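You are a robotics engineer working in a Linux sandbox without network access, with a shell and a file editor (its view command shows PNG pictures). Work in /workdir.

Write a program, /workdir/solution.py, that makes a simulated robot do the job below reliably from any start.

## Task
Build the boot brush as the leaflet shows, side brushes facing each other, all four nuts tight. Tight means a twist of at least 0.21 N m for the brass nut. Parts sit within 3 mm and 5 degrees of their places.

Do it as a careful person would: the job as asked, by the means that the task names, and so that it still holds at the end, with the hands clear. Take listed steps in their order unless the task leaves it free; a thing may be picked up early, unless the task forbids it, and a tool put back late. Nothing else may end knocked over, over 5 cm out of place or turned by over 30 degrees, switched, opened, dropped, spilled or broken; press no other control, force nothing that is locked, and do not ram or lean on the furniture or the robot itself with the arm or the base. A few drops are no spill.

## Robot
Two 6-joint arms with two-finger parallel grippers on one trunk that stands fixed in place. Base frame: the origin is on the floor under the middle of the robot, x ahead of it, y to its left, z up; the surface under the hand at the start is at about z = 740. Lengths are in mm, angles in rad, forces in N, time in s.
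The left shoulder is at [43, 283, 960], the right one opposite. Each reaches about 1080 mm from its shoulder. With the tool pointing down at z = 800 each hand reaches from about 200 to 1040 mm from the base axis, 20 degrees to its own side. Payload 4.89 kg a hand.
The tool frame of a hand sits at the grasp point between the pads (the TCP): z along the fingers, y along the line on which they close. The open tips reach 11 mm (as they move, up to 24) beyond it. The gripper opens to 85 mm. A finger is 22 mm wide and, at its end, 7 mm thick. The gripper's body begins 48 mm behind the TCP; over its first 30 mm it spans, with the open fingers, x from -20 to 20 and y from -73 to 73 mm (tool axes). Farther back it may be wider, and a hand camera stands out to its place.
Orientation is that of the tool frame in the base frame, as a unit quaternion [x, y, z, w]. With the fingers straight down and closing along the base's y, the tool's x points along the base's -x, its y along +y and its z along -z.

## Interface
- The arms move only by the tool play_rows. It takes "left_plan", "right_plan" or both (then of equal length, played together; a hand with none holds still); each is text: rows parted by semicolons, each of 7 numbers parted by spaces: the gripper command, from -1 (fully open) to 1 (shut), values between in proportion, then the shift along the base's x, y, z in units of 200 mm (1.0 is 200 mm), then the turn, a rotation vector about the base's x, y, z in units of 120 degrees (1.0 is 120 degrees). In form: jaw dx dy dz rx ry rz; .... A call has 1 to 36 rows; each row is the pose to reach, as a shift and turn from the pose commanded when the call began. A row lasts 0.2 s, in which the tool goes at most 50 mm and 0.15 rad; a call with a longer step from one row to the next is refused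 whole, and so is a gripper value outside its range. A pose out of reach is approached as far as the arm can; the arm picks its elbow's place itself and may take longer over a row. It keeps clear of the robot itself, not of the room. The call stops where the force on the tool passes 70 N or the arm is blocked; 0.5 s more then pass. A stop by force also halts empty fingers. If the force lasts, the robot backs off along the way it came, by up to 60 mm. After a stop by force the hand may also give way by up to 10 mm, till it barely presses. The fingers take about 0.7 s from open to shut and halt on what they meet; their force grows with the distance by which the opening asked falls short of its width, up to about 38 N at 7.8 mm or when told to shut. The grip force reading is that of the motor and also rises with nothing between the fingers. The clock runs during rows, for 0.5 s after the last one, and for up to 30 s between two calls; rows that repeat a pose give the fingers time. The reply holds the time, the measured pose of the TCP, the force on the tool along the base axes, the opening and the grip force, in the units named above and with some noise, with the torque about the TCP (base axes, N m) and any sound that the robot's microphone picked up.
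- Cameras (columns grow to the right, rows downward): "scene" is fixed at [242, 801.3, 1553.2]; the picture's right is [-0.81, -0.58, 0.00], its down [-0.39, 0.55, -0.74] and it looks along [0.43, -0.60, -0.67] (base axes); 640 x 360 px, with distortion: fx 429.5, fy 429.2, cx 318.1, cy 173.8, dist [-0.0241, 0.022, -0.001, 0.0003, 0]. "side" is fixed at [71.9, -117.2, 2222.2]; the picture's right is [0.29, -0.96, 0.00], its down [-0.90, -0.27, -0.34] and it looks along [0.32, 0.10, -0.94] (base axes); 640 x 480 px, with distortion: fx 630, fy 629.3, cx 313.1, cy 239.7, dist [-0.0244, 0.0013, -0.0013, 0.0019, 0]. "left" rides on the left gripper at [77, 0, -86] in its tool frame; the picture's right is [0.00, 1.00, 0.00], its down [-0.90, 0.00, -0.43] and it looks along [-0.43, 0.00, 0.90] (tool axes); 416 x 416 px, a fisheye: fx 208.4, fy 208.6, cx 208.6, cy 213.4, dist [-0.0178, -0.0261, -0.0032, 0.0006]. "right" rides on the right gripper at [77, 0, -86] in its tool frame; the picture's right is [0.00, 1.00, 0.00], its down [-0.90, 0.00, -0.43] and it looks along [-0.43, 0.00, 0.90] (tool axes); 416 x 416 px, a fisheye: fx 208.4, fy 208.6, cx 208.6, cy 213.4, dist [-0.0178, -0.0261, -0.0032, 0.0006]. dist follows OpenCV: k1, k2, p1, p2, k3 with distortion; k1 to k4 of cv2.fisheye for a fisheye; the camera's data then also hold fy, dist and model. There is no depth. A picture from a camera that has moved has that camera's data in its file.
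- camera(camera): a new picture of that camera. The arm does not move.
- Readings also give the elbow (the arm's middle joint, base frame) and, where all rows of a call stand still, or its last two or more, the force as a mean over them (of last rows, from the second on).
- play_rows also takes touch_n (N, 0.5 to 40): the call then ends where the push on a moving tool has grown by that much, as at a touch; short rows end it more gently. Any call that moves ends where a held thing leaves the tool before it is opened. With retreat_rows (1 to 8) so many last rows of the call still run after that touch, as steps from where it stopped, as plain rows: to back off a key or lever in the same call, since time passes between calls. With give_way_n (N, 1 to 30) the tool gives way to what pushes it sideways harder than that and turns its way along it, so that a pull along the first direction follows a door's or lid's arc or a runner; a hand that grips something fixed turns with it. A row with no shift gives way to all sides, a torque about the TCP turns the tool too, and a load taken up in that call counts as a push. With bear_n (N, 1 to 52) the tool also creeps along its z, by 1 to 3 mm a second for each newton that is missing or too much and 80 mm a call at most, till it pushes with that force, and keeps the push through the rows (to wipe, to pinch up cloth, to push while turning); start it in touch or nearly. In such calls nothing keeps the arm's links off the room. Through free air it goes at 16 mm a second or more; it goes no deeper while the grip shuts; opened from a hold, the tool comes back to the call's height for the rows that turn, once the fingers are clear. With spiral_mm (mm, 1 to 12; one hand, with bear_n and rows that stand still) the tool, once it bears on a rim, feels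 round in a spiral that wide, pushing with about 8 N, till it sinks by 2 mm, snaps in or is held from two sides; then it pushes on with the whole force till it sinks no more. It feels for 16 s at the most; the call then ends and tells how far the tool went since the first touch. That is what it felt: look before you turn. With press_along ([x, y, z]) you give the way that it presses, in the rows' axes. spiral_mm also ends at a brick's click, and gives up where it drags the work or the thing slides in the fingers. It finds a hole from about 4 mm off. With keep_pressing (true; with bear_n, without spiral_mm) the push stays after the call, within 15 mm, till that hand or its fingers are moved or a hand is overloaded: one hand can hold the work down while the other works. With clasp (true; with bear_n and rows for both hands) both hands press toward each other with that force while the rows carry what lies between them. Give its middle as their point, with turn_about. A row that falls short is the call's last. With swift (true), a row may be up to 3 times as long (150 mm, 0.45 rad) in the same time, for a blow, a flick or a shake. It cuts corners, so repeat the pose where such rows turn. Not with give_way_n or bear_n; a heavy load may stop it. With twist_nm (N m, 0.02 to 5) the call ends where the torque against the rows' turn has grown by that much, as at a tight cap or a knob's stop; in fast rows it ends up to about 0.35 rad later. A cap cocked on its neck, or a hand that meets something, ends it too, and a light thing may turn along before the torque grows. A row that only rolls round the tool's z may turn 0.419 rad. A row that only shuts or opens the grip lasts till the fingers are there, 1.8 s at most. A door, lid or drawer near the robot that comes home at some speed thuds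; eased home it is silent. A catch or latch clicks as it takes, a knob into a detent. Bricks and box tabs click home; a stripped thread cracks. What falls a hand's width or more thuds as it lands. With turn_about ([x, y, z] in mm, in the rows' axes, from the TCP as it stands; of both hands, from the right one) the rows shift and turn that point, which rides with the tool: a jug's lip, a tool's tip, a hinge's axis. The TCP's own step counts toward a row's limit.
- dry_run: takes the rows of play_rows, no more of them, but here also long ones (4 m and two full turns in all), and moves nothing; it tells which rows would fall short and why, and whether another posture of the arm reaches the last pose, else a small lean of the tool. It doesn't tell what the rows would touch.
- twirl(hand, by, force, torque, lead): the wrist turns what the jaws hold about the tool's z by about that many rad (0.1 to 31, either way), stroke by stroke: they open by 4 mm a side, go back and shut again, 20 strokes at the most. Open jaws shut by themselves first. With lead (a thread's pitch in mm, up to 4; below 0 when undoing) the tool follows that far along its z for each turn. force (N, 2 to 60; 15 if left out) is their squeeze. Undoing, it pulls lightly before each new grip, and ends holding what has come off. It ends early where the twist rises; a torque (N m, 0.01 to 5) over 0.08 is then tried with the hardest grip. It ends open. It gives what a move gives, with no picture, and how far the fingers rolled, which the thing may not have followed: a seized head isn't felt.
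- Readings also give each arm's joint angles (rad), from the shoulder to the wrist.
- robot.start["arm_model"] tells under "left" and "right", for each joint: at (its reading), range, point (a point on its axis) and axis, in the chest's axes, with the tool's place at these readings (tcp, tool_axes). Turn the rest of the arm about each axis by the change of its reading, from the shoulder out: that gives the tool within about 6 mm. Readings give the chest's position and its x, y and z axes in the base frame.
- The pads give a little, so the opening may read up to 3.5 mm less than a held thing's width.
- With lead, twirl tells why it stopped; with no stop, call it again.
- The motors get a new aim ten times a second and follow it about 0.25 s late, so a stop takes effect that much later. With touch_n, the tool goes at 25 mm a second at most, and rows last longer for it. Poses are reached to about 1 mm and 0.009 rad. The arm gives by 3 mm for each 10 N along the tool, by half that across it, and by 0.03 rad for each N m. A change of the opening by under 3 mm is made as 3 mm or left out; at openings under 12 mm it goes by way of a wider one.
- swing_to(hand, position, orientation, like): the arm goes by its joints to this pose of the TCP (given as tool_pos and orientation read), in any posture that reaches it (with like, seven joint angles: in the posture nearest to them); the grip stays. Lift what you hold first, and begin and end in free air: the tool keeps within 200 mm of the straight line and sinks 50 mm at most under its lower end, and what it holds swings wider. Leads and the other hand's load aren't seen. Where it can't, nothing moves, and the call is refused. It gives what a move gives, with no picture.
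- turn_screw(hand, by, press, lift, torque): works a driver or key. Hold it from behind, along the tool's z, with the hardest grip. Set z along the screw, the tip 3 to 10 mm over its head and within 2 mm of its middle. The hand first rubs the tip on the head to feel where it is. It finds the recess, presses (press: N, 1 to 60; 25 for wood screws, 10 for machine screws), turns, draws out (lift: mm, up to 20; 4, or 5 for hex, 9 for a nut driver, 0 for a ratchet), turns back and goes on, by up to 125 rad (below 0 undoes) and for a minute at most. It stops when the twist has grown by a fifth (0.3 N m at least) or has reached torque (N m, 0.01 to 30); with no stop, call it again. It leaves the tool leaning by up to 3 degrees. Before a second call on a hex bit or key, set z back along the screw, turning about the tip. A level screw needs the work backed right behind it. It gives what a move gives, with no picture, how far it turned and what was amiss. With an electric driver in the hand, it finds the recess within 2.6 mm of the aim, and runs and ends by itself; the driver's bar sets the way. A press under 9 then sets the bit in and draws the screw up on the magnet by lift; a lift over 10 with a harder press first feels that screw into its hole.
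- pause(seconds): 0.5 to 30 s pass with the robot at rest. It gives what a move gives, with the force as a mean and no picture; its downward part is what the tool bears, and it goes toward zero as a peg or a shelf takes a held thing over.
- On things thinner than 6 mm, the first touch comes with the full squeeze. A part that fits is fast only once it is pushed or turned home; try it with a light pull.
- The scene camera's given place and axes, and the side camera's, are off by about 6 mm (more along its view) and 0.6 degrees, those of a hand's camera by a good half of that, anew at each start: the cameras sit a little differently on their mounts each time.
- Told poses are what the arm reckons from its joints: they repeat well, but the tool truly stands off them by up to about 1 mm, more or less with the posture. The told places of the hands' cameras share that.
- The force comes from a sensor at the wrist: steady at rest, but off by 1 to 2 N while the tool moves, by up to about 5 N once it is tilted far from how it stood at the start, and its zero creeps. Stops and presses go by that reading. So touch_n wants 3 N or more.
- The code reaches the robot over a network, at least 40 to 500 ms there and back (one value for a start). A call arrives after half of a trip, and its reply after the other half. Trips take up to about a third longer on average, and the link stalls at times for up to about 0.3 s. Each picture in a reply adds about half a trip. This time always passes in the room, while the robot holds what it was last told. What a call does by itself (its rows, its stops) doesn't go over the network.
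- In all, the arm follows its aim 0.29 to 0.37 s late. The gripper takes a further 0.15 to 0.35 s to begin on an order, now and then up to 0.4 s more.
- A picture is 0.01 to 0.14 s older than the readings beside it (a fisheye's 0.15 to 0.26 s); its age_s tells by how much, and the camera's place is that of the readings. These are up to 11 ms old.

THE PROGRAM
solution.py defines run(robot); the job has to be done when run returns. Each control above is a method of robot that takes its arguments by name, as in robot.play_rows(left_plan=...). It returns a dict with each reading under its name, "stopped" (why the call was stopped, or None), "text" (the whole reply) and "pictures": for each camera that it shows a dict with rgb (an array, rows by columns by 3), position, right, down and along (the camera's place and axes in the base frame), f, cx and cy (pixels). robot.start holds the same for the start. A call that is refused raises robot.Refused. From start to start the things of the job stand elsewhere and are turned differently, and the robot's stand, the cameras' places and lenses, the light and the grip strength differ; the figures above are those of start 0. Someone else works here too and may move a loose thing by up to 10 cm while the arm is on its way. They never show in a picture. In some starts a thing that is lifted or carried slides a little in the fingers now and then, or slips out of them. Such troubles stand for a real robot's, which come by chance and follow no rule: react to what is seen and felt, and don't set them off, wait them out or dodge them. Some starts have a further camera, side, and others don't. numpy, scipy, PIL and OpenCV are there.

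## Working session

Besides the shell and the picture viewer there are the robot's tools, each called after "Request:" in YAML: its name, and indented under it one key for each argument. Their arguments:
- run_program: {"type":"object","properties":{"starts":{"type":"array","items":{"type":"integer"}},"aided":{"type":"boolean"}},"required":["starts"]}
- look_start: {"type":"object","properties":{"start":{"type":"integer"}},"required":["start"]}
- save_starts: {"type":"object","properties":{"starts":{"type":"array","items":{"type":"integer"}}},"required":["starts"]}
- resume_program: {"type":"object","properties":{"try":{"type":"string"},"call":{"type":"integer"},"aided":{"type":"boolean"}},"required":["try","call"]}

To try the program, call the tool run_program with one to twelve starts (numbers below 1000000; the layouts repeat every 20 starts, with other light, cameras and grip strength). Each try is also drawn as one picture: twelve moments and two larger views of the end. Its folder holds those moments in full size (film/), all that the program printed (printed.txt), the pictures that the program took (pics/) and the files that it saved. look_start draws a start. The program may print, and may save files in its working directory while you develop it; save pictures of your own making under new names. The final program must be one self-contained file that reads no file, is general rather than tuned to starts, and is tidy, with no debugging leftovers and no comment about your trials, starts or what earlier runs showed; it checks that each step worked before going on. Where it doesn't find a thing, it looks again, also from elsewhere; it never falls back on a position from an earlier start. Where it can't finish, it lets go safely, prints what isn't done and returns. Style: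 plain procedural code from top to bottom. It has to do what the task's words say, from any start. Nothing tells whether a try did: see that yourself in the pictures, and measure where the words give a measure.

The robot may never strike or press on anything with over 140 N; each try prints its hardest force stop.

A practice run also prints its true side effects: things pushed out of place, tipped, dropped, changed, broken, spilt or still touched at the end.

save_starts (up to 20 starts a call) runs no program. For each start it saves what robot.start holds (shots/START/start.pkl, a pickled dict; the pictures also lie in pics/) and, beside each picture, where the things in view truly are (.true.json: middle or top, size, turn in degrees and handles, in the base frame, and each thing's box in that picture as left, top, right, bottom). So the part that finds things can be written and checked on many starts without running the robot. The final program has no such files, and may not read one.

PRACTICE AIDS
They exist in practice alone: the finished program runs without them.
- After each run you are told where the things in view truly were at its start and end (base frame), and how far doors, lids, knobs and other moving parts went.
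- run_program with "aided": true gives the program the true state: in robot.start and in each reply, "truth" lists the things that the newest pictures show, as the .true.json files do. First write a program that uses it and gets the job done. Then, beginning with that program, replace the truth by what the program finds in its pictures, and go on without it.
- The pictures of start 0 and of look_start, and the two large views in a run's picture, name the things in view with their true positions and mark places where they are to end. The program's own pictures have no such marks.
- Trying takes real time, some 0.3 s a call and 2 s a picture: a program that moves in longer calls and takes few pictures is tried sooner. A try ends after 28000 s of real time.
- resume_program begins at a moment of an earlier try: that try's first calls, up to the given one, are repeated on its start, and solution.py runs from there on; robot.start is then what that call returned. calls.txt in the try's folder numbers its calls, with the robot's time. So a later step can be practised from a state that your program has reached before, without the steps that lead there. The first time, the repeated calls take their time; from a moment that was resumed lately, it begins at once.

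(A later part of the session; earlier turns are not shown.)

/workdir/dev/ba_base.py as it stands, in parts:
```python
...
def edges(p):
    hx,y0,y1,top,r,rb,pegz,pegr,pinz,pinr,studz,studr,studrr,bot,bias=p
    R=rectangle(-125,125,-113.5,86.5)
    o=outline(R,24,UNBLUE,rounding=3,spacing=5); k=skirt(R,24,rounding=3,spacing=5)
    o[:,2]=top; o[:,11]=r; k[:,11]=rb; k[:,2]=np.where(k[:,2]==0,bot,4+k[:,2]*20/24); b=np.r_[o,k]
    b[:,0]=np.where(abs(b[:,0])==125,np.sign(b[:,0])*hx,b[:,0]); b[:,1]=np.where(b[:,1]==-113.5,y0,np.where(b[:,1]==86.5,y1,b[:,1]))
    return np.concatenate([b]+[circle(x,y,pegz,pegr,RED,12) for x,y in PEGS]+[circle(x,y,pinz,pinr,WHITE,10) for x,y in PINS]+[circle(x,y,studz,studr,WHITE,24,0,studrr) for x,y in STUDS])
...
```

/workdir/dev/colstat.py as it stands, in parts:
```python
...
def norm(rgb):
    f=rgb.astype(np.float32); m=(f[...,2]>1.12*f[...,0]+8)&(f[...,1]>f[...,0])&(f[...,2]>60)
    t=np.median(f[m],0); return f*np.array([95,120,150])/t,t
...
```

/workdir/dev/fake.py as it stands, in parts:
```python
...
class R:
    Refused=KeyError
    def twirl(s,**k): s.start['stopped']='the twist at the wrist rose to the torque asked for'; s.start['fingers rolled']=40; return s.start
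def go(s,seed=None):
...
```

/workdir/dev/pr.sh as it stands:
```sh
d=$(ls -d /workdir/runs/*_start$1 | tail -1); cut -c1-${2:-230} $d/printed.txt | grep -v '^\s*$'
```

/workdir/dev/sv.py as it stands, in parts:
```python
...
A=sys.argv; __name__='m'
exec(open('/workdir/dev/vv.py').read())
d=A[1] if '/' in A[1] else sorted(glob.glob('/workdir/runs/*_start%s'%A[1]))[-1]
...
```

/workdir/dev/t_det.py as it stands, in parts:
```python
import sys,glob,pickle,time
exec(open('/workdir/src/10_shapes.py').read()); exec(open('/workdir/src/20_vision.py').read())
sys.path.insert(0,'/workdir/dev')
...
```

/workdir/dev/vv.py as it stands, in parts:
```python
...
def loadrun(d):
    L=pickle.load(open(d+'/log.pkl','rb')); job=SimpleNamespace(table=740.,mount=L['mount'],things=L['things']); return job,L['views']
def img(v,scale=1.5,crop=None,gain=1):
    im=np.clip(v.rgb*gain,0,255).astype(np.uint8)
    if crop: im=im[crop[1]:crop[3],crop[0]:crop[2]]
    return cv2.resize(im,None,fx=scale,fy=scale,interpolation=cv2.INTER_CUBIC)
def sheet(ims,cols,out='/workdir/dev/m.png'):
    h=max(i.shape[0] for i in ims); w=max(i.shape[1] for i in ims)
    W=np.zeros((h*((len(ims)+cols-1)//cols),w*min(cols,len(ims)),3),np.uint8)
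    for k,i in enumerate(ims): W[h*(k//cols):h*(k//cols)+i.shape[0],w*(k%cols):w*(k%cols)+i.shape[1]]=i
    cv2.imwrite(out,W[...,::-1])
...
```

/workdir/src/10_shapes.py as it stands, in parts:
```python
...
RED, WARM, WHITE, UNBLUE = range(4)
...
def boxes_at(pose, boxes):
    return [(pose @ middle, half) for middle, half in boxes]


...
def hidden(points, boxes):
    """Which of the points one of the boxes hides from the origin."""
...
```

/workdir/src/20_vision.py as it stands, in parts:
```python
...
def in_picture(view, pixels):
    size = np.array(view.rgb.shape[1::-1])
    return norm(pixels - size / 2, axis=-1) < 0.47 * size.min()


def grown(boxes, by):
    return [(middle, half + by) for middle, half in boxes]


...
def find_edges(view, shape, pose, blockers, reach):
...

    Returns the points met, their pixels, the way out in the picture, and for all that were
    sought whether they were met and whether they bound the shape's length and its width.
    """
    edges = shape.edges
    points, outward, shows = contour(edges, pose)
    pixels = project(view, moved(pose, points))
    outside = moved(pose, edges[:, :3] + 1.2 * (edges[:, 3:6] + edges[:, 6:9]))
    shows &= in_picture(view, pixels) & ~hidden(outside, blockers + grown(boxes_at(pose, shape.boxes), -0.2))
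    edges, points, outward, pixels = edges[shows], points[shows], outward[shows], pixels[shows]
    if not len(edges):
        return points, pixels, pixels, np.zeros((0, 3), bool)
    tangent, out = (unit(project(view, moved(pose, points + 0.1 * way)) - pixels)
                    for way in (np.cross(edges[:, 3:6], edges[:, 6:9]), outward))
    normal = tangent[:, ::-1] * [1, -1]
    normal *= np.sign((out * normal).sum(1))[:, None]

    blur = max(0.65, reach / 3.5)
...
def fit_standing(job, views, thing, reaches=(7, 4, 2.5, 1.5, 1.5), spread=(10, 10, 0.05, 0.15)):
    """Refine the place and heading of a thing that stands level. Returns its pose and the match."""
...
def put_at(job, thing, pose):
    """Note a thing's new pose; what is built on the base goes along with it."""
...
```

```bash
cd /workdir && sh dev/pr.sh 1 150 | grep -E 'PICK|true|held|not |SET' | sed 's/  */ /g' | awk '/true/{t=$0; sub(/.*true/,"",t); if(t!=last){print "   T" t}; last=t; next} {print}' | cut -c1-110 | head -90
```

```text
[ 112] PICK left sole brush [468.06 107.43 -0.98] grip 0.0
   T [ 0.8 -0.6 1. ] tilt 0
[ 130] held sole brush v 26 d [ 0.75 -0. -0. -0. -0. -0. ] m 0.46 gap 35.9
   T [0.1 0.3 0.6] tilt 0
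[ 131] held sole brush v 27 d [-0.3 0. 1.88 0. 1.51 -0. ] m 0.57 gap 35.9
   T [-0.1 0.1 0.1] tilt 0
   T [0.3 0. 0.4] tilt 0
   T [-0.4 -0.3 0.1] tilt 0
[ 141] held sole brush v 30 d [0. 0. 0. 0. 0. 0.] m 0.00 gap 35.9
[ 157] PICK left sole brush [490.36 261.69 116.43] grip 180.0
   T [0.5 0.1 1. ] tilt 0
[ 175] held sole brush v 34 d [ 0.32 0.01 0. -0.01 0. 0. ] m 0.36 gap 35.9
   T [ 0.4 0.4 -0. ] tilt 0
[ 177] held sole brush v 35 d [ 0.04 -0.01 0.51 0.02 1.25 -0. ] m 0.39 gap 35.9
   T [-0.2 -0. 0.8] tilt 0
   T [ 0.6 0.2 -2.1] tilt 2
   T [ 0.8 0.2 -2.1] tilt 2
[ 185] held sole brush v 38 d [-0. 0. 0. -0. 0. -0.] m 0.00 gap 35.9
the sole brush did not go all the way down
   T [ 0.9 0.5 -1.7] tilt 1
   T [ 0.7 0. -1.7] tilt 1
   T [ 0.5 -0.1 -1.6] tilt 1
   T [ 0.2 -0.5 -1.9] tilt 1
   T [ 0.7 0.5 -1.7] tilt 1
   T [ 0.9 0.1 -1.7] tilt 1
[ 252] SET DOWN sole brush [ 505. 300. 740. -178.33]
[ 252] PICK left sole brush [ 505. 300. -178.33] grip 180.0
   T [ 0.3 -0.2 1. ] tilt 0
[ 274] held sole brush v 54 d [ 0.23 0.02 0. -0. -0. 0. ] m 0.68 gap 35.9
   T [ 0.3 -0.3 0.5] tilt 0
[ 276] held sole brush v 55 d [ 0.32 -0. 1.33 0.01 1.03 -0. ] m 0.82 gap 35.9
   T [0.3 0.1 0.3] tilt 0
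   T [-0.3 0.1 0.1] tilt 0
   T [-0. 0.3 0.1] tilt 0
[ 286] held sole brush v 58 d [0. 0. 0. 0. 0. 0.] m 0.00 gap 35.9
[ 297] PICK left sole brush [589.71 159.83 103.34] grip 180.0
   T [ 1.8 -0.3 1. ] tilt 0
[ 316] held sole brush v 62 d [ 0.94 -0.01 -0. -0. -0. -0. ] m 0.60 gap 35.9
   T [ 1.1 -0.1 0.2] tilt 0
[ 318] held sole brush v 63 d [-0.02 0.01 -0.1 -0.02 1.18 0. ] m 0.74 gap 35.9
   T [0.6 0.8 0.2] tilt 0
   T [0.9 0.8 1.1] tilt 0
   T [ 0.8 -0. 1. ] tilt 0
[ 326] held sole brush v 66 d [ 0. 0. 0. -0. 0. 0.] m 0.00 gap 35.9
[ 346] PICK left heel bar [644.78 392.74 13.08] grip 0.0
   T [0.3 0.2 0.4] tilt 0
[ 367] held heel bar v 70 d [ 0.58 -0.02 0. 0.03 0. 0. ] m 0.86 gap 16.0
   T [-0.5 0.4 0.6] tilt 0
[ 369] held heel bar v 71 d [-0.38 0. 1.82 0. 0.65 -0. ] m 0.87 gap 16.0
   T [-0.5 0.7 0.6] tilt 0
   T [-0.3 0.2 0.1] tilt 0
   T [-1.2 0. 0.4] tilt 0
[ 379] held heel bar v 74 d [-0.91 -0.01 2.58 0.03 1.2 0. ] m 0.90 gap 16.0
[ 399] PICK right cheek [ 498.18 -456.75 -159.2 ] grip 180.0
   T [0.1 0.6 0.5] tilt 0
[ 422] held cheek v 78 d [ 0.13 -0.15 0. 0.15 0. -0. ] m 0.80 gap 14.8
   T [ 0.7 0.7 -0.4] tilt 0
[ 424] held cheek v 79 d [-0.02 -0.06 -0.29 0.05 0.2 -0.06] m 0.84 gap 14.8
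   T [-0.3 0.2 -4.6] tilt 0
   T [-0.5 0.8 -5.2] tilt 0
   T [ 0.1 0.7 -4.6] tilt 0
[ 432] held cheek v 82 d [ 0.19 0.02 -4.5 -0.03 -0.66 0.01] m 0.32 gap 14.8
the cheek did not go all the way down
   T [-0.1 0.9 -5. ] tilt 0
   T [-0.3 1.3 -5.1] tilt 1
   T [-0.4 0.6 -5. ] tilt 1
   T [-0.9 1. -4.5] tilt 1
   T [-0.2 -0.1 -4.7] tilt 0
   T [-0. 0.1 -5.7] tilt 0
[ 519] SET DOWN cheek [ 505. 175. 740. -136.95]
[ 519] PICK left cheek [ 505. 175. -136.95] grip 180.0
   T [ 0.9 -0.3 0.5] tilt 0
[ 545] held cheek v 98 d [ 0.53 0.02 -0. -0.04 -0. -0. ] m 0.91 gap 14.8
   T [ 0.6 -0.3 0.2] tilt 0
[ 546] held cheek v 99 d [-0.06 0.01 0.09 -0.03 -0.11 -0.02] m 0.89 gap 14.8
   T [ 0.1 -0.2 0.4] tilt 1
   T [0.3 0.3 0.4] tilt 1
   T [0.9 0.2 0.1] tilt 1
[ 553] held cheek v 102 d [ 0.15 -0.01 0.37 0.02 -0.77 -0. ] m 0.31 gap 14.8
[ 585] PICK left cheek [792.77 146.57 80.74] grip 0.0
   T [ 0.4 -0.9 0.5] tilt 0
[ 606] held cheek v 106 d [-0.09 0.09 0. -0.09 0. -0. ] m 0.96 gap 14.8
   T [ 0.1 -0.2 0.6] tilt 0
[ 608] held cheek v 107 d [-0.06 0.04 0.46 -0.06 0.01 -0.01] m 0.98 gap 14.8
   T [ 0.6 -0.6 -5.3] tilt 0
   T [ 0.2 -0.4 -5.3] tilt 0
   T [ 0.3 -0.5 -5.7] tilt 0
[ 616] held cheek v 110 d [ 0.04 0.01 -4.42 -0.01 -1.86 -0.01] m 0.88 gap 14.8
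the cheek did not go all the way down
   T [ 0.8 0.2 -5.4] tilt 0
```

```bash
cd /workdir && cat > dev/slips.py <<'E'
import re,sys,glob,numpy as np
np.set_printoptions(suppress=True,precision=1)
for s in sys.argv[1:]:
    d=sorted(glob.glob('/workdir/runs/*_start%s'%s))[-1]; last=None; n=0; out=[]
    for l in open(d+'/printed.txt'):
        if 'PICK' in l: kind=' '.join(l.split('PICK')[1].split('[')[0].split()[1:]); last=None; n+=1
        m=re.search(r'\[ *(\d+)\]   true \[(.*)\] tilt (\S+)',l)
        if m:
            v=np.array([float(q) for q in m.group(2).split()]+[float(m.group(3))])
            if last is not None and abs(v-last).max()>1.9: out.append('%s@%s %s->%s'%(kind,m.group(1),last,v))
            last=v
        if 'slipped' in l: out.append(l.strip())
    print(s,n,'picks'); [print('   ',o) for o in out]
E
python3 dev/slips.py 1 2 3 4 5 6 7 9; sh dev/pr.sh 3 260 | grep -v "'taken" | sed -n '/PICK/,$p' | head -24 | cut -c1-200;  sh dev/pr.sh 3 2000 | grep -E '^\[ 2[01].\] found'; sh dev/pr.sh 6 2000 | grep -E 'PICK.*rail|^\[ 7..\] found'
```

```text
1 13 picks
    sole brush@182 [-0.2 -0.   0.8  0. ]->[ 0.6  0.2 -2.1  2. ]
    cheek@429 [ 0.7  0.7 -0.4  0. ]->[-0.3  0.2 -4.6  0. ]
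    cheek@613 [ 0.1 -0.2  0.6  0. ]->[ 0.6 -0.6 -5.3  0. ]
    side brush@871 [-0.1 -0.8 -0.4  0. ]->[-2.1  0.4 -3.3  6. ]
    the top rail slipped out of the right hand
2 15 picks
3 10 picks
    sole brush@137 [ 0.5 -0.3  1.   0. ]->[  0.1   0.4 -24.7   1. ]
    the sole brush slipped out of the right hand
    sole brush@244 [0.  0.3 0.2 0. ]->[-0.8 -0.1 -2.3  2. ]
    sole brush@282 [-0.8 -0.1 -2.3  2. ]->[-0.1  0.2 -1.3  0. ]
    side brush@766 [ 0.1 -0.  -0.2  0. ]->[ 0.9 -0.3 -1.1  3. ]
4 12 picks
    cheek@402 [ 2.6 -0.9  0.2  0. ]->[ 0.6 -0.3  0.   0. ]
5 11 picks
6 15 picks
    the top rail slipped out of the right hand
    nut@1538 [-0.4 -0.2  0.3  0. ]->[-0.1  0.4 -3.7  2. ]
7 15 picks
9 14 picks
[ 108] PICK right sole brush [393.39 234.56  82.29] grip 0.0
[ 125]   fit sole brush v [24, 25, 26] d [-1.14  0.36  0.   -0.39] m 0.45
[ 135]   true [ 0.5 -0.3  1. ] tilt 0
[ 135]   held sole brush v 27 d [ 0.19 -0.   -0.    0.   -0.   -0.  ] m 0.48 gap 36.0
[ 137]   true [  0.1   0.4 -24.7] tilt 1
[ 137]   held sole brush v 28 d [-2.29  0.02 -0.88 -0.01 -0.02  0.01] m 0.48 gap 32.8
[ 137] PLACE right sole brush [ 0.  0. 24.  0.]
[ 140]   true [  0.6   0.8 -25.1] tilt 1
[ 142]   true [  0.3  -0.  -24.8] tilt 1
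[ 142]   fit base v [29, 30] d [-0.24  0.19  0.01  0.09] m 0.96
[ 144]   true [  0.5   0.4 -23.7] tilt 0
[ 144]   held sole brush v 31 d [ 0. -0.  0.  0.  0. -0.] m 0.00 gap 32.8
[ 144]   fit base v [29, 30, 31] d [-0.    0.09  0.03  0.01] m 0.94
[ 145]   probes 0
the right hand did not get through: out of reach
[ 145] STOCK
the right hand did not get through: out of reach
[ 149] STOCK
[ 172]   true [  0.1  -0.2 -22.6] tilt 0
[ 172]   STOP call 98 stopped in row 7 (right hand): the held thing left the tool; the commanded pose is now the measured one [479.1, 520.0, 1054.8] [701.6, -519.9, 1054.7]
[ 172]   extra call 98 {'heard': 'thud'}
the sole brush slipped out of the right hand
[ 174] STOCK
[ 210] base True [565.56  71.03 740.    77.92]
[ 210] found [('sole brush', 623, -520, 3)] missing []
[ 651] PICK right top rail [ 476.92 -392.99   11.35] grip 0.0
[ 726] found [('top rail', 474, -383, 11)] missing []
[ 726] PICK right top rail [ 473.58 -383.23   11.08] grip 0.0
[ 780] PICK left top rail [653.58 241.13 107.58] grip 180.0
```

```bash
cd /workdir && sh dev/pr.sh 1 150 | grep -E 'held (side|top|nut)' | cut -c1-100; sh dev/pr.sh 6 150 | grep -E 'held (top|nut)' | cut -c1-100; cat > dev/pv.py <<'E'
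# usage: pv.py cols scale x0,y0,x1,y1 start:id ...
import sys,glob
A=sys.argv; __name__='m'
exec(open('/workdir/dev/vv.py').read())
C={}; ims=[]
for spec in A[4:]:
    s,i=spec.split(':')
    if s not in C: C[s]=loadrun(s if '/' in s else sorted(glob.glob('/workdir/runs/*_start%s'%s))[-1])
    im=img(C[s][1][int(i)],float(A[2]),[int(q) for q in A[3].split(',')],1.2); cv2.putText(im,spec[-8:],(4,16),0,.6,(255,255,0),2); ims.append(im)
sheet(ims,int(A[1]))
E
python3 dev/pv.py 4 1 50,60,366,360 1:34 1:38 1:70 1:74 1:106 1:110 1:78 1:82
```

```text
[ 796]   held side brush v 134 d [-0.95 -0.01 -0.    0.01 -0.   -0.  ] m 0.28 gap 72.2
[ 797]   held side brush v 135 d [ 1.04 -0.02 -1.67 -0.01 -0.84 -0.01] m 0.70 gap 72.2
[ 806]   held side brush v 138 d [-0.14  0.   -0.39 -0.02 -0.05  0.02] m 0.00 gap 72.2
[ 858]   held side brush v 143 d [-0.33  0.   -0.01 -0.02 -0.    0.  ] m 0.93 gap 72.2
[ 860]   held side brush v 144 d [ 0.55 -0.01 -0.94 -0.02  0.02  0.01] m 0.93 gap 72.2
[ 874]   held side brush v 147 d [-0.85 -0.   -0.23 -0.    0.3  -0.  ] m 0.13 gap 72.2
[1377]   held side brush v 163 d [ 0.15 -0.05 -0.   -0.01 -0.   -0.  ] m 0.94 gap 72.2
[1379]   held side brush v 164 d [ 0.51 -0.06 -0.71 -0.02  0.13 -0.06] m 0.92 gap 72.2
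[1386]   held side brush v 167 d [-0.02  0.   -0.29  0.01 -0.04 -0.  ] m 0.11 gap 72.2
[1437]   held top rail v 172 d [ 0.44 -0.05 -0.   -0.01 -0.   -0.  ] m 1.00 gap 32.0
[1438]   held top rail v 173 d [-0.08 -0.06 -0.74  0.03 -0.79 -0.03] m 1.00 gap 32.0
[ 680]   held top rail v 93 d [ 0.04 -0.02 -0.    0.02 -0.   -0.  ] m 1.00 gap 31.9
[ 682]   held top rail v 94 d [ 0.02 -0.   -0.04  0.01 -0.02 -0.  ] m 1.00 gap 31.9
[ 752]   held top rail v 110 d [ 0.18  0.   -0.   -0.02 -0.   -0.  ] m 1.00 gap 31.9
[ 754]   held top rail v 111 d [ 0.02 -0.   -0.06 -0.01 -0.17 -0.  ] m 1.00 gap 31.9
[ 763]   held top rail v 114 d [-0.02  0.03 -0.17 -0.03  0.05  0.02] m 0.95 gap 31.9
[ 813]   held top rail v 118 d [-0.08 -0.05  0.01  0.04 -0.   -0.  ] m 0.76 gap 31.9
[ 815]   held top rail v 119 d [-0.29 -0.05  1.21  0.01 -0.45 -0.02] m 0.96 gap 31.9
[ 824]   held top rail v 122 d [ 0.07 -0.05  1.58  0.02 -0.04 -0.02] m 0.83 gap 31.9
[ 873]   held nut v 126 d [ 0.67  0.01  0.   -0.   -0.    0.  ] m 0.75 gap 29.6
[ 876]   held nut v 127 d [-0.12  0.   -0.02  0.   -0.14  0.  ] m 0.78 gap 29.6
[ 885]   held nut v 130 d [-0.36  0.   -0.14  0.    0.22  0.  ] m 0.88 gap 29.6
[1108]   held nut v 135 d [ 1.01 -0.    0.   -0.   -0.   -0.  ] m 0.62 gap 30.0
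[1110]   held nut v 136 d [-0.69 -0.01  0.54 -0.   -0.58 -0.  ] m 0.73 gap 30.0
[1118]   held nut v 139 d [-0.56 -0.01  0.2  -0.   -0.43 -0.  ] m 0.69 gap 30.0
[1290]   held nut v 144 d [ 0.19  0.02  0.   -0.   -0.    0.  ] m 0.92 gap 30.0
[1293]   held nut v 145 d [-0.25  0.02  0.17  0.   -0.28  0.  ] m 0.96 gap 30.0
[1302]   held nut v 148 d [-0.22  0.02  0.27  0.   -0.25  0.01] m 0.96 gap 30.0
[1527]   held nut v 153 d [ 0.77  0.01  0.    0.   -0.    0.  ] m 0.69 gap 29.6
[1529]   held nut v 154 d [-0.73  0.    0.58  0.   -0.7   0.  ] m 0.72 gap 29.6
[1538]   held nut v 157 d [-2.29 -0.01 -1.13 -0.    0.45 -0.  ] m 0.81 gap 29.6
```

View /workdir/dev/m.png

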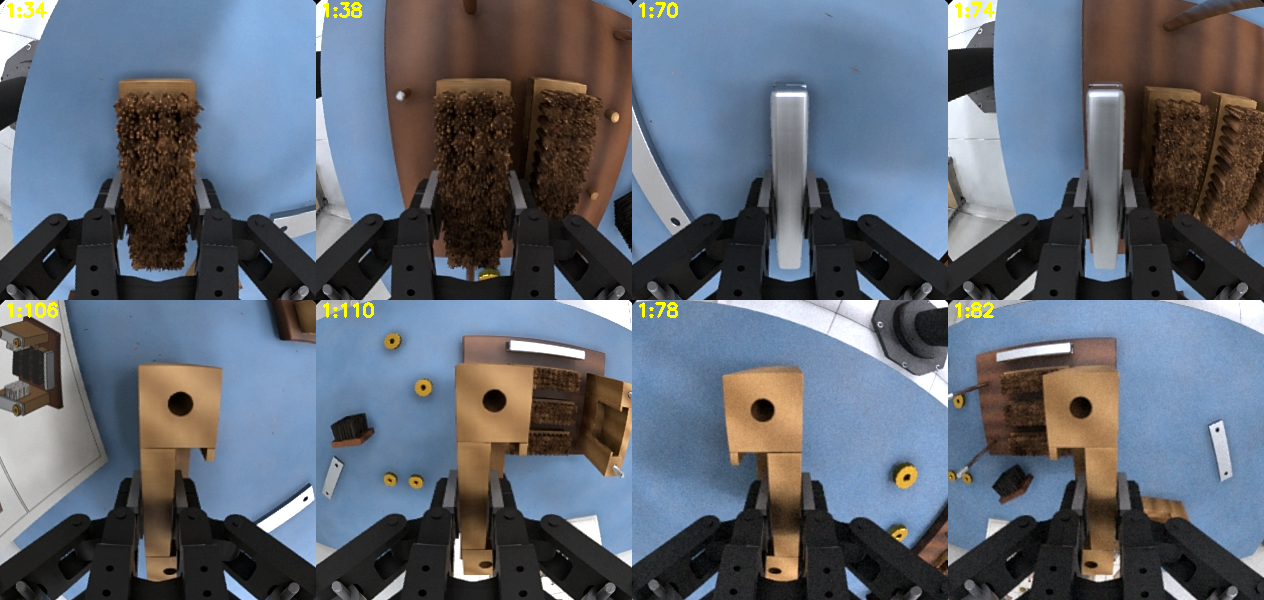

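```bash
cd /workdir && head -c 600 runs/015_start7/calls.txt; echo; grep -nE ' 134[0-9]\.' runs/015_start7/calls.txt | cut -c1-260 | tail -4; sh dev/pr.sh 7 150 | grep -B4 -A8 'lower left 26' | cut -c1-170; echo; sh dev/pr.sh 4 150 | grep -B12 -A2 'lower left 32' | cut -c1-150; grep -E ' 4[23][0-9]\.' runs/015_start4/calls.txt | cut -c1-200 | head -20
```

```text
1 1.3 s play_rows
2 2.7 s play_rows
3 6.9 s play_rows
4 7.1 s camera
5 10.2 s play_rows
6 10.3 s camera
7 13.0 s play_rows
8 13.2 s camera
9 15.8 s play_rows
10 16.0 s camera
11 18.8 s play_rows
12 19.0 s camera
13 21.6 s play_rows
14 21.8 s camera
15 24.0 s play_rows
16 26.0 s play_rows
17 26.2 s camera
18 29.2 s play_rows
19 29.4 s camera
20 32.1 s play_rows
21 32.2 s camera
22 34.9 s play_rows
23 35.0 s camera
24 37.9 s play_rows
25 38.0 s camera
26 40.7 s play_rows
27 40.8 s camera
28 60.1 s play_rows
29 61.1 s play_rows
30 61.3 s camera
31 65.3 s play_rows
32 65.5 s camera
33 69.8 s play_
507:507 1340.9 s play_rows
508:508 1341.8 s play_rows
509:509 1344.9 s play_rows
510:510 1348.5 s play_rows
[1331] PICK right nut [ 443.5 -234.2    0. ] grip 45.0
[1336]   extra call 504 {'taken': ''}
[1339]   extra call 506 {'taken': ''}
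[1339]   fit nut v [132, 133] d [-0.04 -0.07  0.   -0.  ] m 1.00
[1345]   lower left 26.8 F [-0.9, -1.1, 1.7] stop
the fingers met something on their way down to the nut
[1345] STOCK
[1353]   extra call 513 {'taken': ''}
[1356]   extra call 515 {'taken': ''}
[1359]   extra call 517 {'taken': ''}
[1362]   extra call 519 {'taken': ''}
[1365]   extra call 521 {'taken': ''}
[1367]   extra call 523 {'taken': ''}

[ 396]   held cheek v 67 d [ 1.23  0.05  0.6  -0.08  1.14  0.08] m 0.90 gap 14.7
[ 396] PLACE left cheek [-100.    0.   24.  -90.]
[ 402]   extra call 252 {'taken': ''}
[ 402]   true [ 0.6 -0.3  0. ] tilt 0
[ 404]   extra call 254 {'taken': ''}
[ 404]   true [ 1.4 -0.6 -0.2] tilt 0
[ 404]   fit base v [68, 69] d [-1.63  1.41 -0.01  0.14] m 0.95
[ 405]   extra call 256 {'taken': ''}
[ 405]   true [ 1.6 -0.3 -0.2] tilt 0
[ 405]   held cheek v 70 d [ 1.85  0.05  0.92 -0.05 -0.33 -0.01] m 0.56 gap 14.7
[ 405]   fit base v [68, 69, 70] d [ 0.06 -0.04 -0.01 -0.07] m 0.96
[ 412]   probes 1 (-0.2 -0.4 -0.3 n2)>-5.9
[ 424]   lower left 32.6 F [-0.1, 0.4, -2.0] stop
[ 438]   press left 8.9
the cheek did not go all the way down
263 421.1 s play_rows
264 423.5 s play_rows
265 424.6 s play_rows
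266 425.8 s play_rows
267 426.9 s play_rows
268 428.1 s play_rows
269 429.2 s play_rows
270 430.4 s play_rows
271 431.5 s play_rows
272 432.7 s play_rows
273 433.8 s play_rows
274 435.0 s play_rows
275 436.1 s play_rows
276 437.3 s play_rows
277 438.2 s play_rows
```

```bash
cd /workdir && for s in 2 6 7; do sh dev/pr.sh $s 250 | grep -E 'twirl|fit nut v \[[0-9]*\]|PLACE.*nut' | sed 's/the twist at the wrist rose to the torque asked for/TORQ/' | cut -c1-150; done
```

```text
[1018] PLACE right nut [100.  55. 137.  90.]
[1041]   twirl 914.0 [0.1, -0.4, 0.2] 44.9 | None | {'fingers rolled': 17.802, 'strokes': 7}
[1108]   twirl 917.5 [0.2, -0.6, 0.4] 0.0 | the grip shut on nothing | {'fingers rolled': 13.404, 'strokes': 6}
[1187]   fit nut v [132] d [ 0.03 -0.07 -0.43  0.  ] m 0.57
[1214] PLACE right nut [-100.  -55.  137.   90.]
[1233]   twirl 912.9 [0.6, 0.0, 1.0] 44.9 | None | {'fingers rolled': 18.326, 'strokes': 7}
[1302]   twirl 909.9 [0.2, -0.1, 0.9] 44.9 | None | {'fingers rolled': 15.708, 'strokes': 6}
[1367]   twirl 909.0 [-0.2, -0.8, 0.7] 44.4 | TORQ | {'fingers rolled': 6.667, 'strokes': 5}
[1417]   fit nut v [140] d [-0.14  0.14 -0.78  0.  ] m 1.00
[1460] PLACE left nut [100. -55. 137.  90.]
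[1483]   twirl 913.4 [-0.6, -0.7, -1.4] 44.9 | None | {'fingers rolled': 18.151, 'strokes': 7}
[1550]   twirl 911.5 [0.1, -0.7, -1.4] 44.4 | None | {'fingers rolled': 15.708, 'strokes': 6}
[1616]   twirl 910.4 [-0.7, -0.4, -1.2] 44.4 | TORQ | {'fingers rolled': 6.301, 'strokes': 5}
[1665]   fit nut v [149] d [-0.09 -0.03  0.26  0.  ] m 0.83
[1700] PLACE right nut [-100.   55.  137.   90.]
[1722]   twirl 915.6 [0.1, -0.8, 0.1] 44.4 | None | {'fingers rolled': 17.628, 'strokes': 7}
[1787]   twirl 917.8 [0.4, -1.2, 0.2] 0.0 | the grip shut on nothing | {'fingers rolled': 4.887, 'strokes': 3}
[1836]   fit nut v [158] d [-0.04  0.16  2.16  0.  ] m 0.30
[ 876] PLACE right nut [100.  55. 137.  90.]
[ 889]   twirl 913.0 [-0.5, -0.3, -0.1] 44.8 | None | {'fingers rolled': 17.802, 'strokes': 7}
[ 957]   twirl 911.3 [0.2, -0.1, -0.1] 44.8 | None | {'fingers rolled': 15.708, 'strokes': 6}
[1022]   twirl 911.0 [0.0, -0.2, -0.5] 44.8 | TORQ | {'fingers rolled': 6.702, 'strokes': 5}
[1073]   fit nut v [131] d [ 0.07 -0.21 -0.62 -0.  ] m 0.44
[1110] PLACE left nut [100. -55. 137.  90.]
[1126]   twirl 915.1 [-0.2, 0.4, -0.7] 44.8 | None | {'fingers rolled': 18.151, 'strokes': 7}
[1192]   twirl 918.0 [-0.7, -0.1, -0.1] 0.0 | the grip shut on nothing | {'fingers rolled': 12.566, 'strokes': 5}
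[1260]   fit nut v [140] d [-0.03 -0.01  0.33  0.  ] m 0.62
[1293] PLACE right nut [-100.  -55.  137.   90.]
[1306]   twirl 911.7 [-0.5, -0.1, 0.0] 44.8 | None | {'fingers rolled': 18.326, 'strokes': 7}
[1375]   twirl 908.7 [-0.3, -0.2, 0.3] 44.8 | None | {'fingers rolled': 15.708, 'strokes': 6}
[1442]   twirl 907.2 [-0.2, 0.5, 0.1] 44.8 | TORQ | {'fingers rolled': 6.615, 'strokes': 5}
[1493]   fit nut v [149] d [-0.19  0.13 -1.09  0.  ] m 1.00
[1529] PLACE left nut [-100.   55.  137.   90.]
[1544]   twirl 911.7 [0.1, 0.0, -0.2] 44.8 | None | {'fingers rolled': 18.5, 'strokes': 7}
[1610]   twirl 908.6 [-0.5, 0.3, 0.0] 44.8 | None | {'fingers rolled': 15.708, 'strokes': 6}
[1676]   twirl 908.1 [-0.2, -0.4, 0.0] 44.8 | TORQ | {'fingers rolled': 5.358, 'strokes': 5}
[1724]   fit nut v [158] d [ 0.02  0.21 -0.72  0.  ] m 0.67
[ 707] PLACE right nut [100.  55. 137.  90.]
[ 720]   twirl 912.6 [0.1, -0.5, 0.0] 44.3 | None | {'fingers rolled': 18.151, 'strokes': 7}
[ 785]   twirl 910.8 [-0.4, -0.6, 0.5] 44.3 | None | {'fingers rolled': 15.708, 'strokes': 6}
[ 849]   twirl 910.5 [0.5, -0.3, 0.3] 44.3 | TORQ | {'fingers rolled': 6.772, 'strokes': 5}
[ 897]   fit nut v [113] d [-0.04 -0.17 -1.09  0.  ] m 0.78
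[ 920] PLACE right nut [100. -55. 137.  90.]
[ 934]   twirl 914.1 [-0.3, -0.6, 0.2] 44.3 | None | {'fingers rolled': 18.151, 'strokes': 7}
[1000]   twirl 912.1 [-0.9, -0.7, -0.9] 44.3 | None | {'fingers rolled': 15.708, 'strokes': 6}
[1063]   twirl 917.8 [-0.5, -1.1, 0.8] 0.0 | the grip shut on nothing | {'fingers rolled': 6.667, 'strokes': 4}
[1115]   fit nut v [122] d [-0.06  0.01 -0.53  0.  ] m 0.82
[1137] PLACE right nut [-100.   55.  137.   90.]
[1150]   twirl 914.7 [-0.4, -0.1, 0.8] 44.8 | None | {'fingers rolled': 17.802, 'strokes': 7}
[1218]   twirl 911.3 [-0.7, -0.1, 0.4] 44.8 | None | {'fingers rolled': 15.708, 'strokes': 6}
[1282]   twirl 910.2 [-0.6, -0.3, 0.7] 44.8 | TORQ | {'fingers rolled': 6.667, 'strokes': 5}
[1331]   fit nut v [131] d [-0.14  0.25 -0.39  0.  ] m 0.67
[1411] PLACE right nut [-100.  -55.  137.   90.]
[1426]   twirl 914.4 [0.1, 0.2, -0.4] 44.8 | None | {'fingers rolled': 18.5, 'strokes': 7}
[1494]   twirl 911.7 [-0.1, -0.2, 0.1] 44.8 | None | {'fingers rolled': 15.708, 'strokes': 6}
[1559]   twirl 911.2 [-0.4, 0.0, 0.4] 44.8 | TORQ | {'fingers rolled': 6.667, 'strokes': 5}
[1609]   fit nut v [153] d [-0.13  0.12 -0.78  0.  ] m 0.89
```

```bash
cd /workdir && for s in 2 4 5; do sh dev/pr.sh $s 150 | grep -E -B1 'not where|did not close' | grep -v '^--' | grep fit | cut -c1-100 | head -4; done;  sh dev/pr.sh 5 150 | grep -v taken | tail -7 | cut -c1-120
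```

```text
[ 607]   fit cheek v [76, 77] d [0.71 0.37 0.   0.78] m 0.31
[ 574]   fit cheek v [96, 97] d [ 0.47  0.33  0.   -0.16] m 0.34
[ 655]   fit cheek v [115, 116] d [-0.53 -0.61  0.    0.24] m 0.33
[ 806]   fit cheek v [142, 143] d [-0.18  0.33 -0.   -0.04] m 0.32
[ 902]   fit cheek v [161, 162] d [0.41 1.06 0.   1.12] m 0.30
[ 548]   fit cheek v [77, 78] d [-0.03  0.37 -0.    1.23] m 0.27
[ 634]   fit cheek v [96, 97] d [-0.41  0.2   0.    0.8 ] m 0.30
[ 721]   fit cheek v [115, 116] d [-0.42  0.89  0.    1.38] m 0.32
[ 808]   fit cheek v [134, 135] d [-0.78  0.55 -0.    1.02] m 0.31
[ 850] base True [588.98  80.36 740.   -90.05]
[ 850] found [] missing []
[ 864]   lower left 5.9 F [0.1, -0.4, 0.8] stop
[ 867] SET DOWN side brush [ 580.   -150.    740.    104.32]
[ 867] PICK right side brush [ 580.   -150.    104.32] grip -90.0
[ 875]   fit side brush v [148, 149, 150] d [-0.23 -0.   -0.01 -0.26] m 0.70
the fingers did not close on the side brush
```

```bash
cd /workdir && python3 dev/sv.py 5 4 1.6 100 77:208,200 78:208,200 148:208,180 150:208,200 && cp dev/m.png dev/m2.png && python3 dev/sv.py 4 4 1.6 100 96:208,200 97:208,200 142:208,200 143:208,200 && python3 -c "
import cv2,numpy as np
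cv2.imwrite('dev/m.png',np.vstack([cv2.imread('dev/m2.png'),cv2.imread('dev/m.png')]))"; tail -8 runs/015_start5/calls.txt
```

```text
520 876.0 s play_rows
521 877.0 s play_rows
522 881.3 s play_rows
523 882.5 s play_rows
524 884.6 s play_rows
525 886.6 s play_rows
526 890.1 s play_rows
527 893.1 s play_rows
```

View /workdir/dev/m.png

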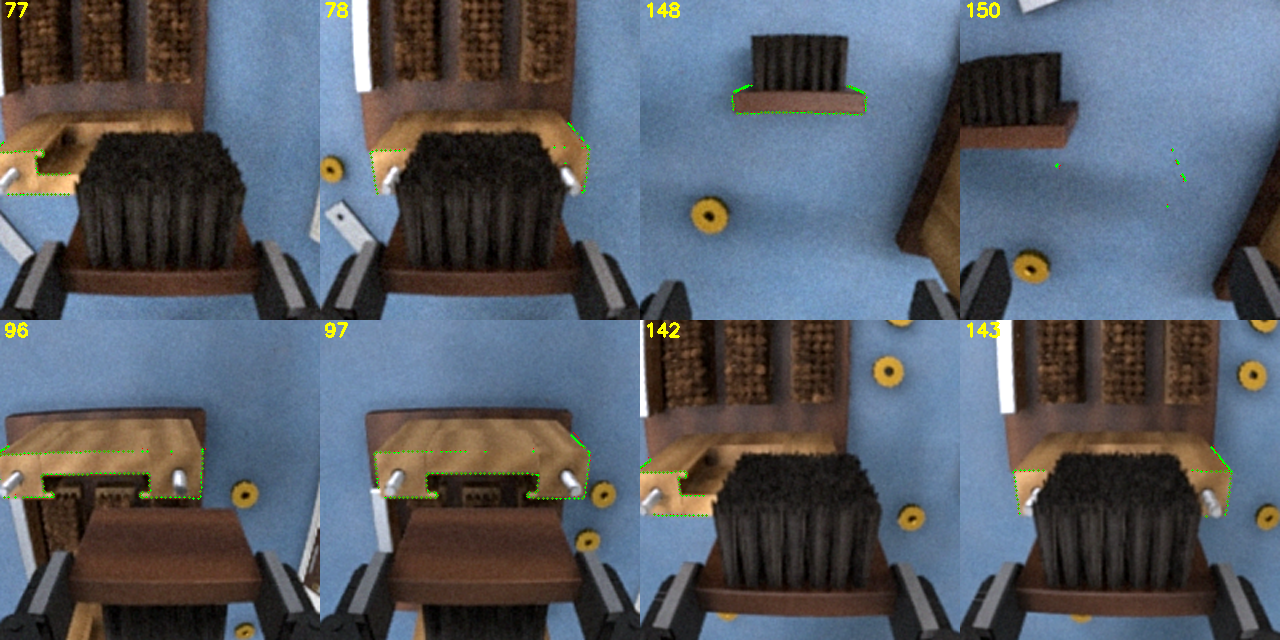

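```bash
cd /workdir && cat > dev/t_match.py <<'E'
# refit logged fits with the present vision code: match stats per kind
import sys,glob,collections
A=sys.argv; __name__='m'
exec(open('/workdir/dev/vv.py').read())
import re
S=collections.defaultdict(list)
for d in sorted(glob.glob('/workdir/runs/%s_*'%A[1])):
    job,V=loadrun(d)
    for v in V: v.rgb=v.rgb.astype(np.float32)
    for l in open(d+'/printed.txt'):
        m=re.search(r'  fit (.*) v \[(.*)\] d .* m (\S+)',l)
        if not m: continue
        k=m.group(1); vs=[V[int(i)] for i in m.group(2).split(',')]; job.things=vs[-1].things
        pose=[p for kk,p,h in vs[-1].fits if kk==k and not h][0]
        t=min([t for t in job.things if t.kind==k and t.holder is None],key=lambda t:norm((t.pose-pose)[:3,3])); job.base=[u for u in job.things if u.kind=='base'][0]
        if k=='nut' and t.seat is not None: continue
        old=t.pose; P,mm=fit_standing(job,vs,t); put_at(job,t,P); Q,m1=fit_standing(job,vs[-1:],t); put_at(job,t,old)
        S[k+(' seated' if t.seat is not None else '')].append((float(m.group(3)),mm,m1,norm((P-Q)[:2,3]),norm((P-pose)[:2,3])))
for k,a in S.items():
    a=np.array(a); print('%-14s'%k,len(a),'old',np.sort(a[:,0])[:3],'new',np.sort(a[:,1])[:3],'last',np.sort(a[:,2])[:3],'d',np.sort(a[:,3])[-3:],'chg',np.sort(a[:,4])[-2:])
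E
python3 - <<'E'
p='/workdir/src/20_vision.py'; s=open(p).read()
s=s.replace('''    shows &= in_picture(view, pixels) & ~hidden(outside, blockers + grown(boxes_at(pose, shape.boxes), -0.2))
''','''    shows &= in_picture(view, pixels) & ~hidden(outside, grown(boxes_at(pose, shape.boxes), -0.2))
    shows &= ~hidden(outside * np.where(edges[:, 9:10] == UNBLUE, 10, 1), blockers)
''')
open(p,'w').write(s)
E
python3 dev/t_match.py 015; for s in 1 2 3 4 5 6 7 9; do sh dev/pr.sh $s 200 | grep -A6 PICK | grep -m100 held; done | awk '{k=$4; if($3=="held")k=$4; else k=$3; print}' | sed -E 's/.*held ([a-z ]+) v .* m ([0-9.]+).*/\1 \2/' | sort | awk '{k=$1; if(n[k]++<3) printf "%s; ", $0}'
```

```text
sole brush     27 old [0.39 0.45 0.5 ] new [0.38 0.47 0.5 ] last [0.41 0.43 0.45] d [1.52 1.72 2.22] chg [0.09 0.16]
base           140 old [0.68 0.72 0.73] new [0.7  0.72 0.73] last [0.56 0.62 0.73] d [0.91 0.96 1.61] chg [0.05 0.06]
heel bar       8 old [0.5  0.67 0.68] new [0.48 0.67 0.68] last [0.5  0.5  0.85] d [0.3  0.74 0.75] chg [0.01 0.01]
cheek          19 old [0.57 0.72 0.84] new [0.57 0.72 0.85] last [0.62 0.67 0.7 ] d [0.28 0.38 1.2 ] chg [0.01 0.02]
side brush     24 old [0.7  0.85 0.87] new [0.71 0.85 0.86] last [0.24 0.61 0.61] d [0.4  0.58 6.13] chg [0.03 0.08]
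cheek seated   37 old [0.27 0.3  0.3 ] new [0.63 0.66 0.67] last [0.39 0.48 0.52] d [0.54 0.64 1.03] chg [0.05 0.61]
top rail       10 old [0.88 0.96 0.96] new [0.88 0.96 0.96] last [0.75 0.93 0.95] d [0.22 0.23 0.31] chg [0.01 0.04]
nut            17 old [0.92 0.94 0.97] new [0.93 0.95 0.97] last [0.72 0.84 0.88] d [0.31 0.39 0.42] chg [0.01 0.01]
nut 0.92; nut 0.92; nut 0.96; side brush 0.71; side brush 0.76; sole brush 0.14; sole brush 0.46; sole brush 0.46; 
```

```bash
cd /workdir && for s in 1 2 3 4 5 6 7 9; do sh dev/pr.sh $s 200 | grep -E '(fit|held) sole' | grep -v 'm 0.00' | sed -E 's/.*(fit|held) sole brush v (\[.*\]|[0-9]+) d.* m ([0-9.]+).*/\2=\3/' | tr '\n' ' '; echo " <- $s"; done; python3 dev/sv.py 3 4 2 75 24:208,130 25:208,190 26:208,190 27:208,190 && cp dev/m.png dev/m2.png && python3 dev/sv.py 1 4 2 75 31:208,130 32:208,190 33:208,190 34:208,190 && python3 -c "
import cv2,numpy as np
cv2.imwrite('dev/m.png',np.vstack([cv2.imread('dev/m2.png'),cv2.imread('dev/m.png')]))"
```

```text
[24, 25]=0.64 26=0.46 27=0.57 [31, 32, 33]=0.60 34=0.36 35=0.39 [51, 52, 53]=0.85 54=0.68 55=0.82 [59, 60, 61]=0.77 62=0.60 63=0.74  <- 1
[24, 25, 26]=0.81 27=0.72 28=0.77 [32, 33, 34]=0.39 35=0.66 36=0.86 [40, 41]=0.71 42=0.14 43=0.66  <- 2
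[24, 25, 26]=0.45 27=0.48 28=0.48 [51, 52, 53]=0.56 54=0.38 55=0.48 [71, 72, 73]=0.69 74=0.55 75=0.40 [79, 80, 81]=0.63 82=0.72 83=0.83 [87, 88, 89]=0.74 90=0.66 91=0.93  <- 3
[24, 25]=0.50 26=0.60 27=0.88 [31, 32, 33]=0.89 34=0.43 35=0.47 [39, 40, 41]=0.72 42=0.63 43=0.60  <- 4
[24, 25, 26]=0.54 27=0.70 28=0.80 [32, 33, 34]=0.55 35=0.61 36=0.76 [40, 41, 42]=0.76 43=0.72 44=0.69  <- 5
[24, 25, 26]=0.50 27=0.30 28=0.37 [32, 33, 34]=0.51 35=0.60 36=0.71 [40, 41, 42]=0.52 43=0.32 44=0.71  <- 6
[24, 25, 26]=0.68 27=0.62 28=0.72 [32, 33]=0.51 34=0.46 35=0.60 [39, 40, 41]=0.82 42=0.64 43=0.64  <- 7
[24, 25, 26]=0.80 27=0.69 28=0.83 [32, 33, 34]=0.53 35=0.62 36=0.76 [40, 41, 42]=0.68 43=0.18 44=0.66  <- 9
```

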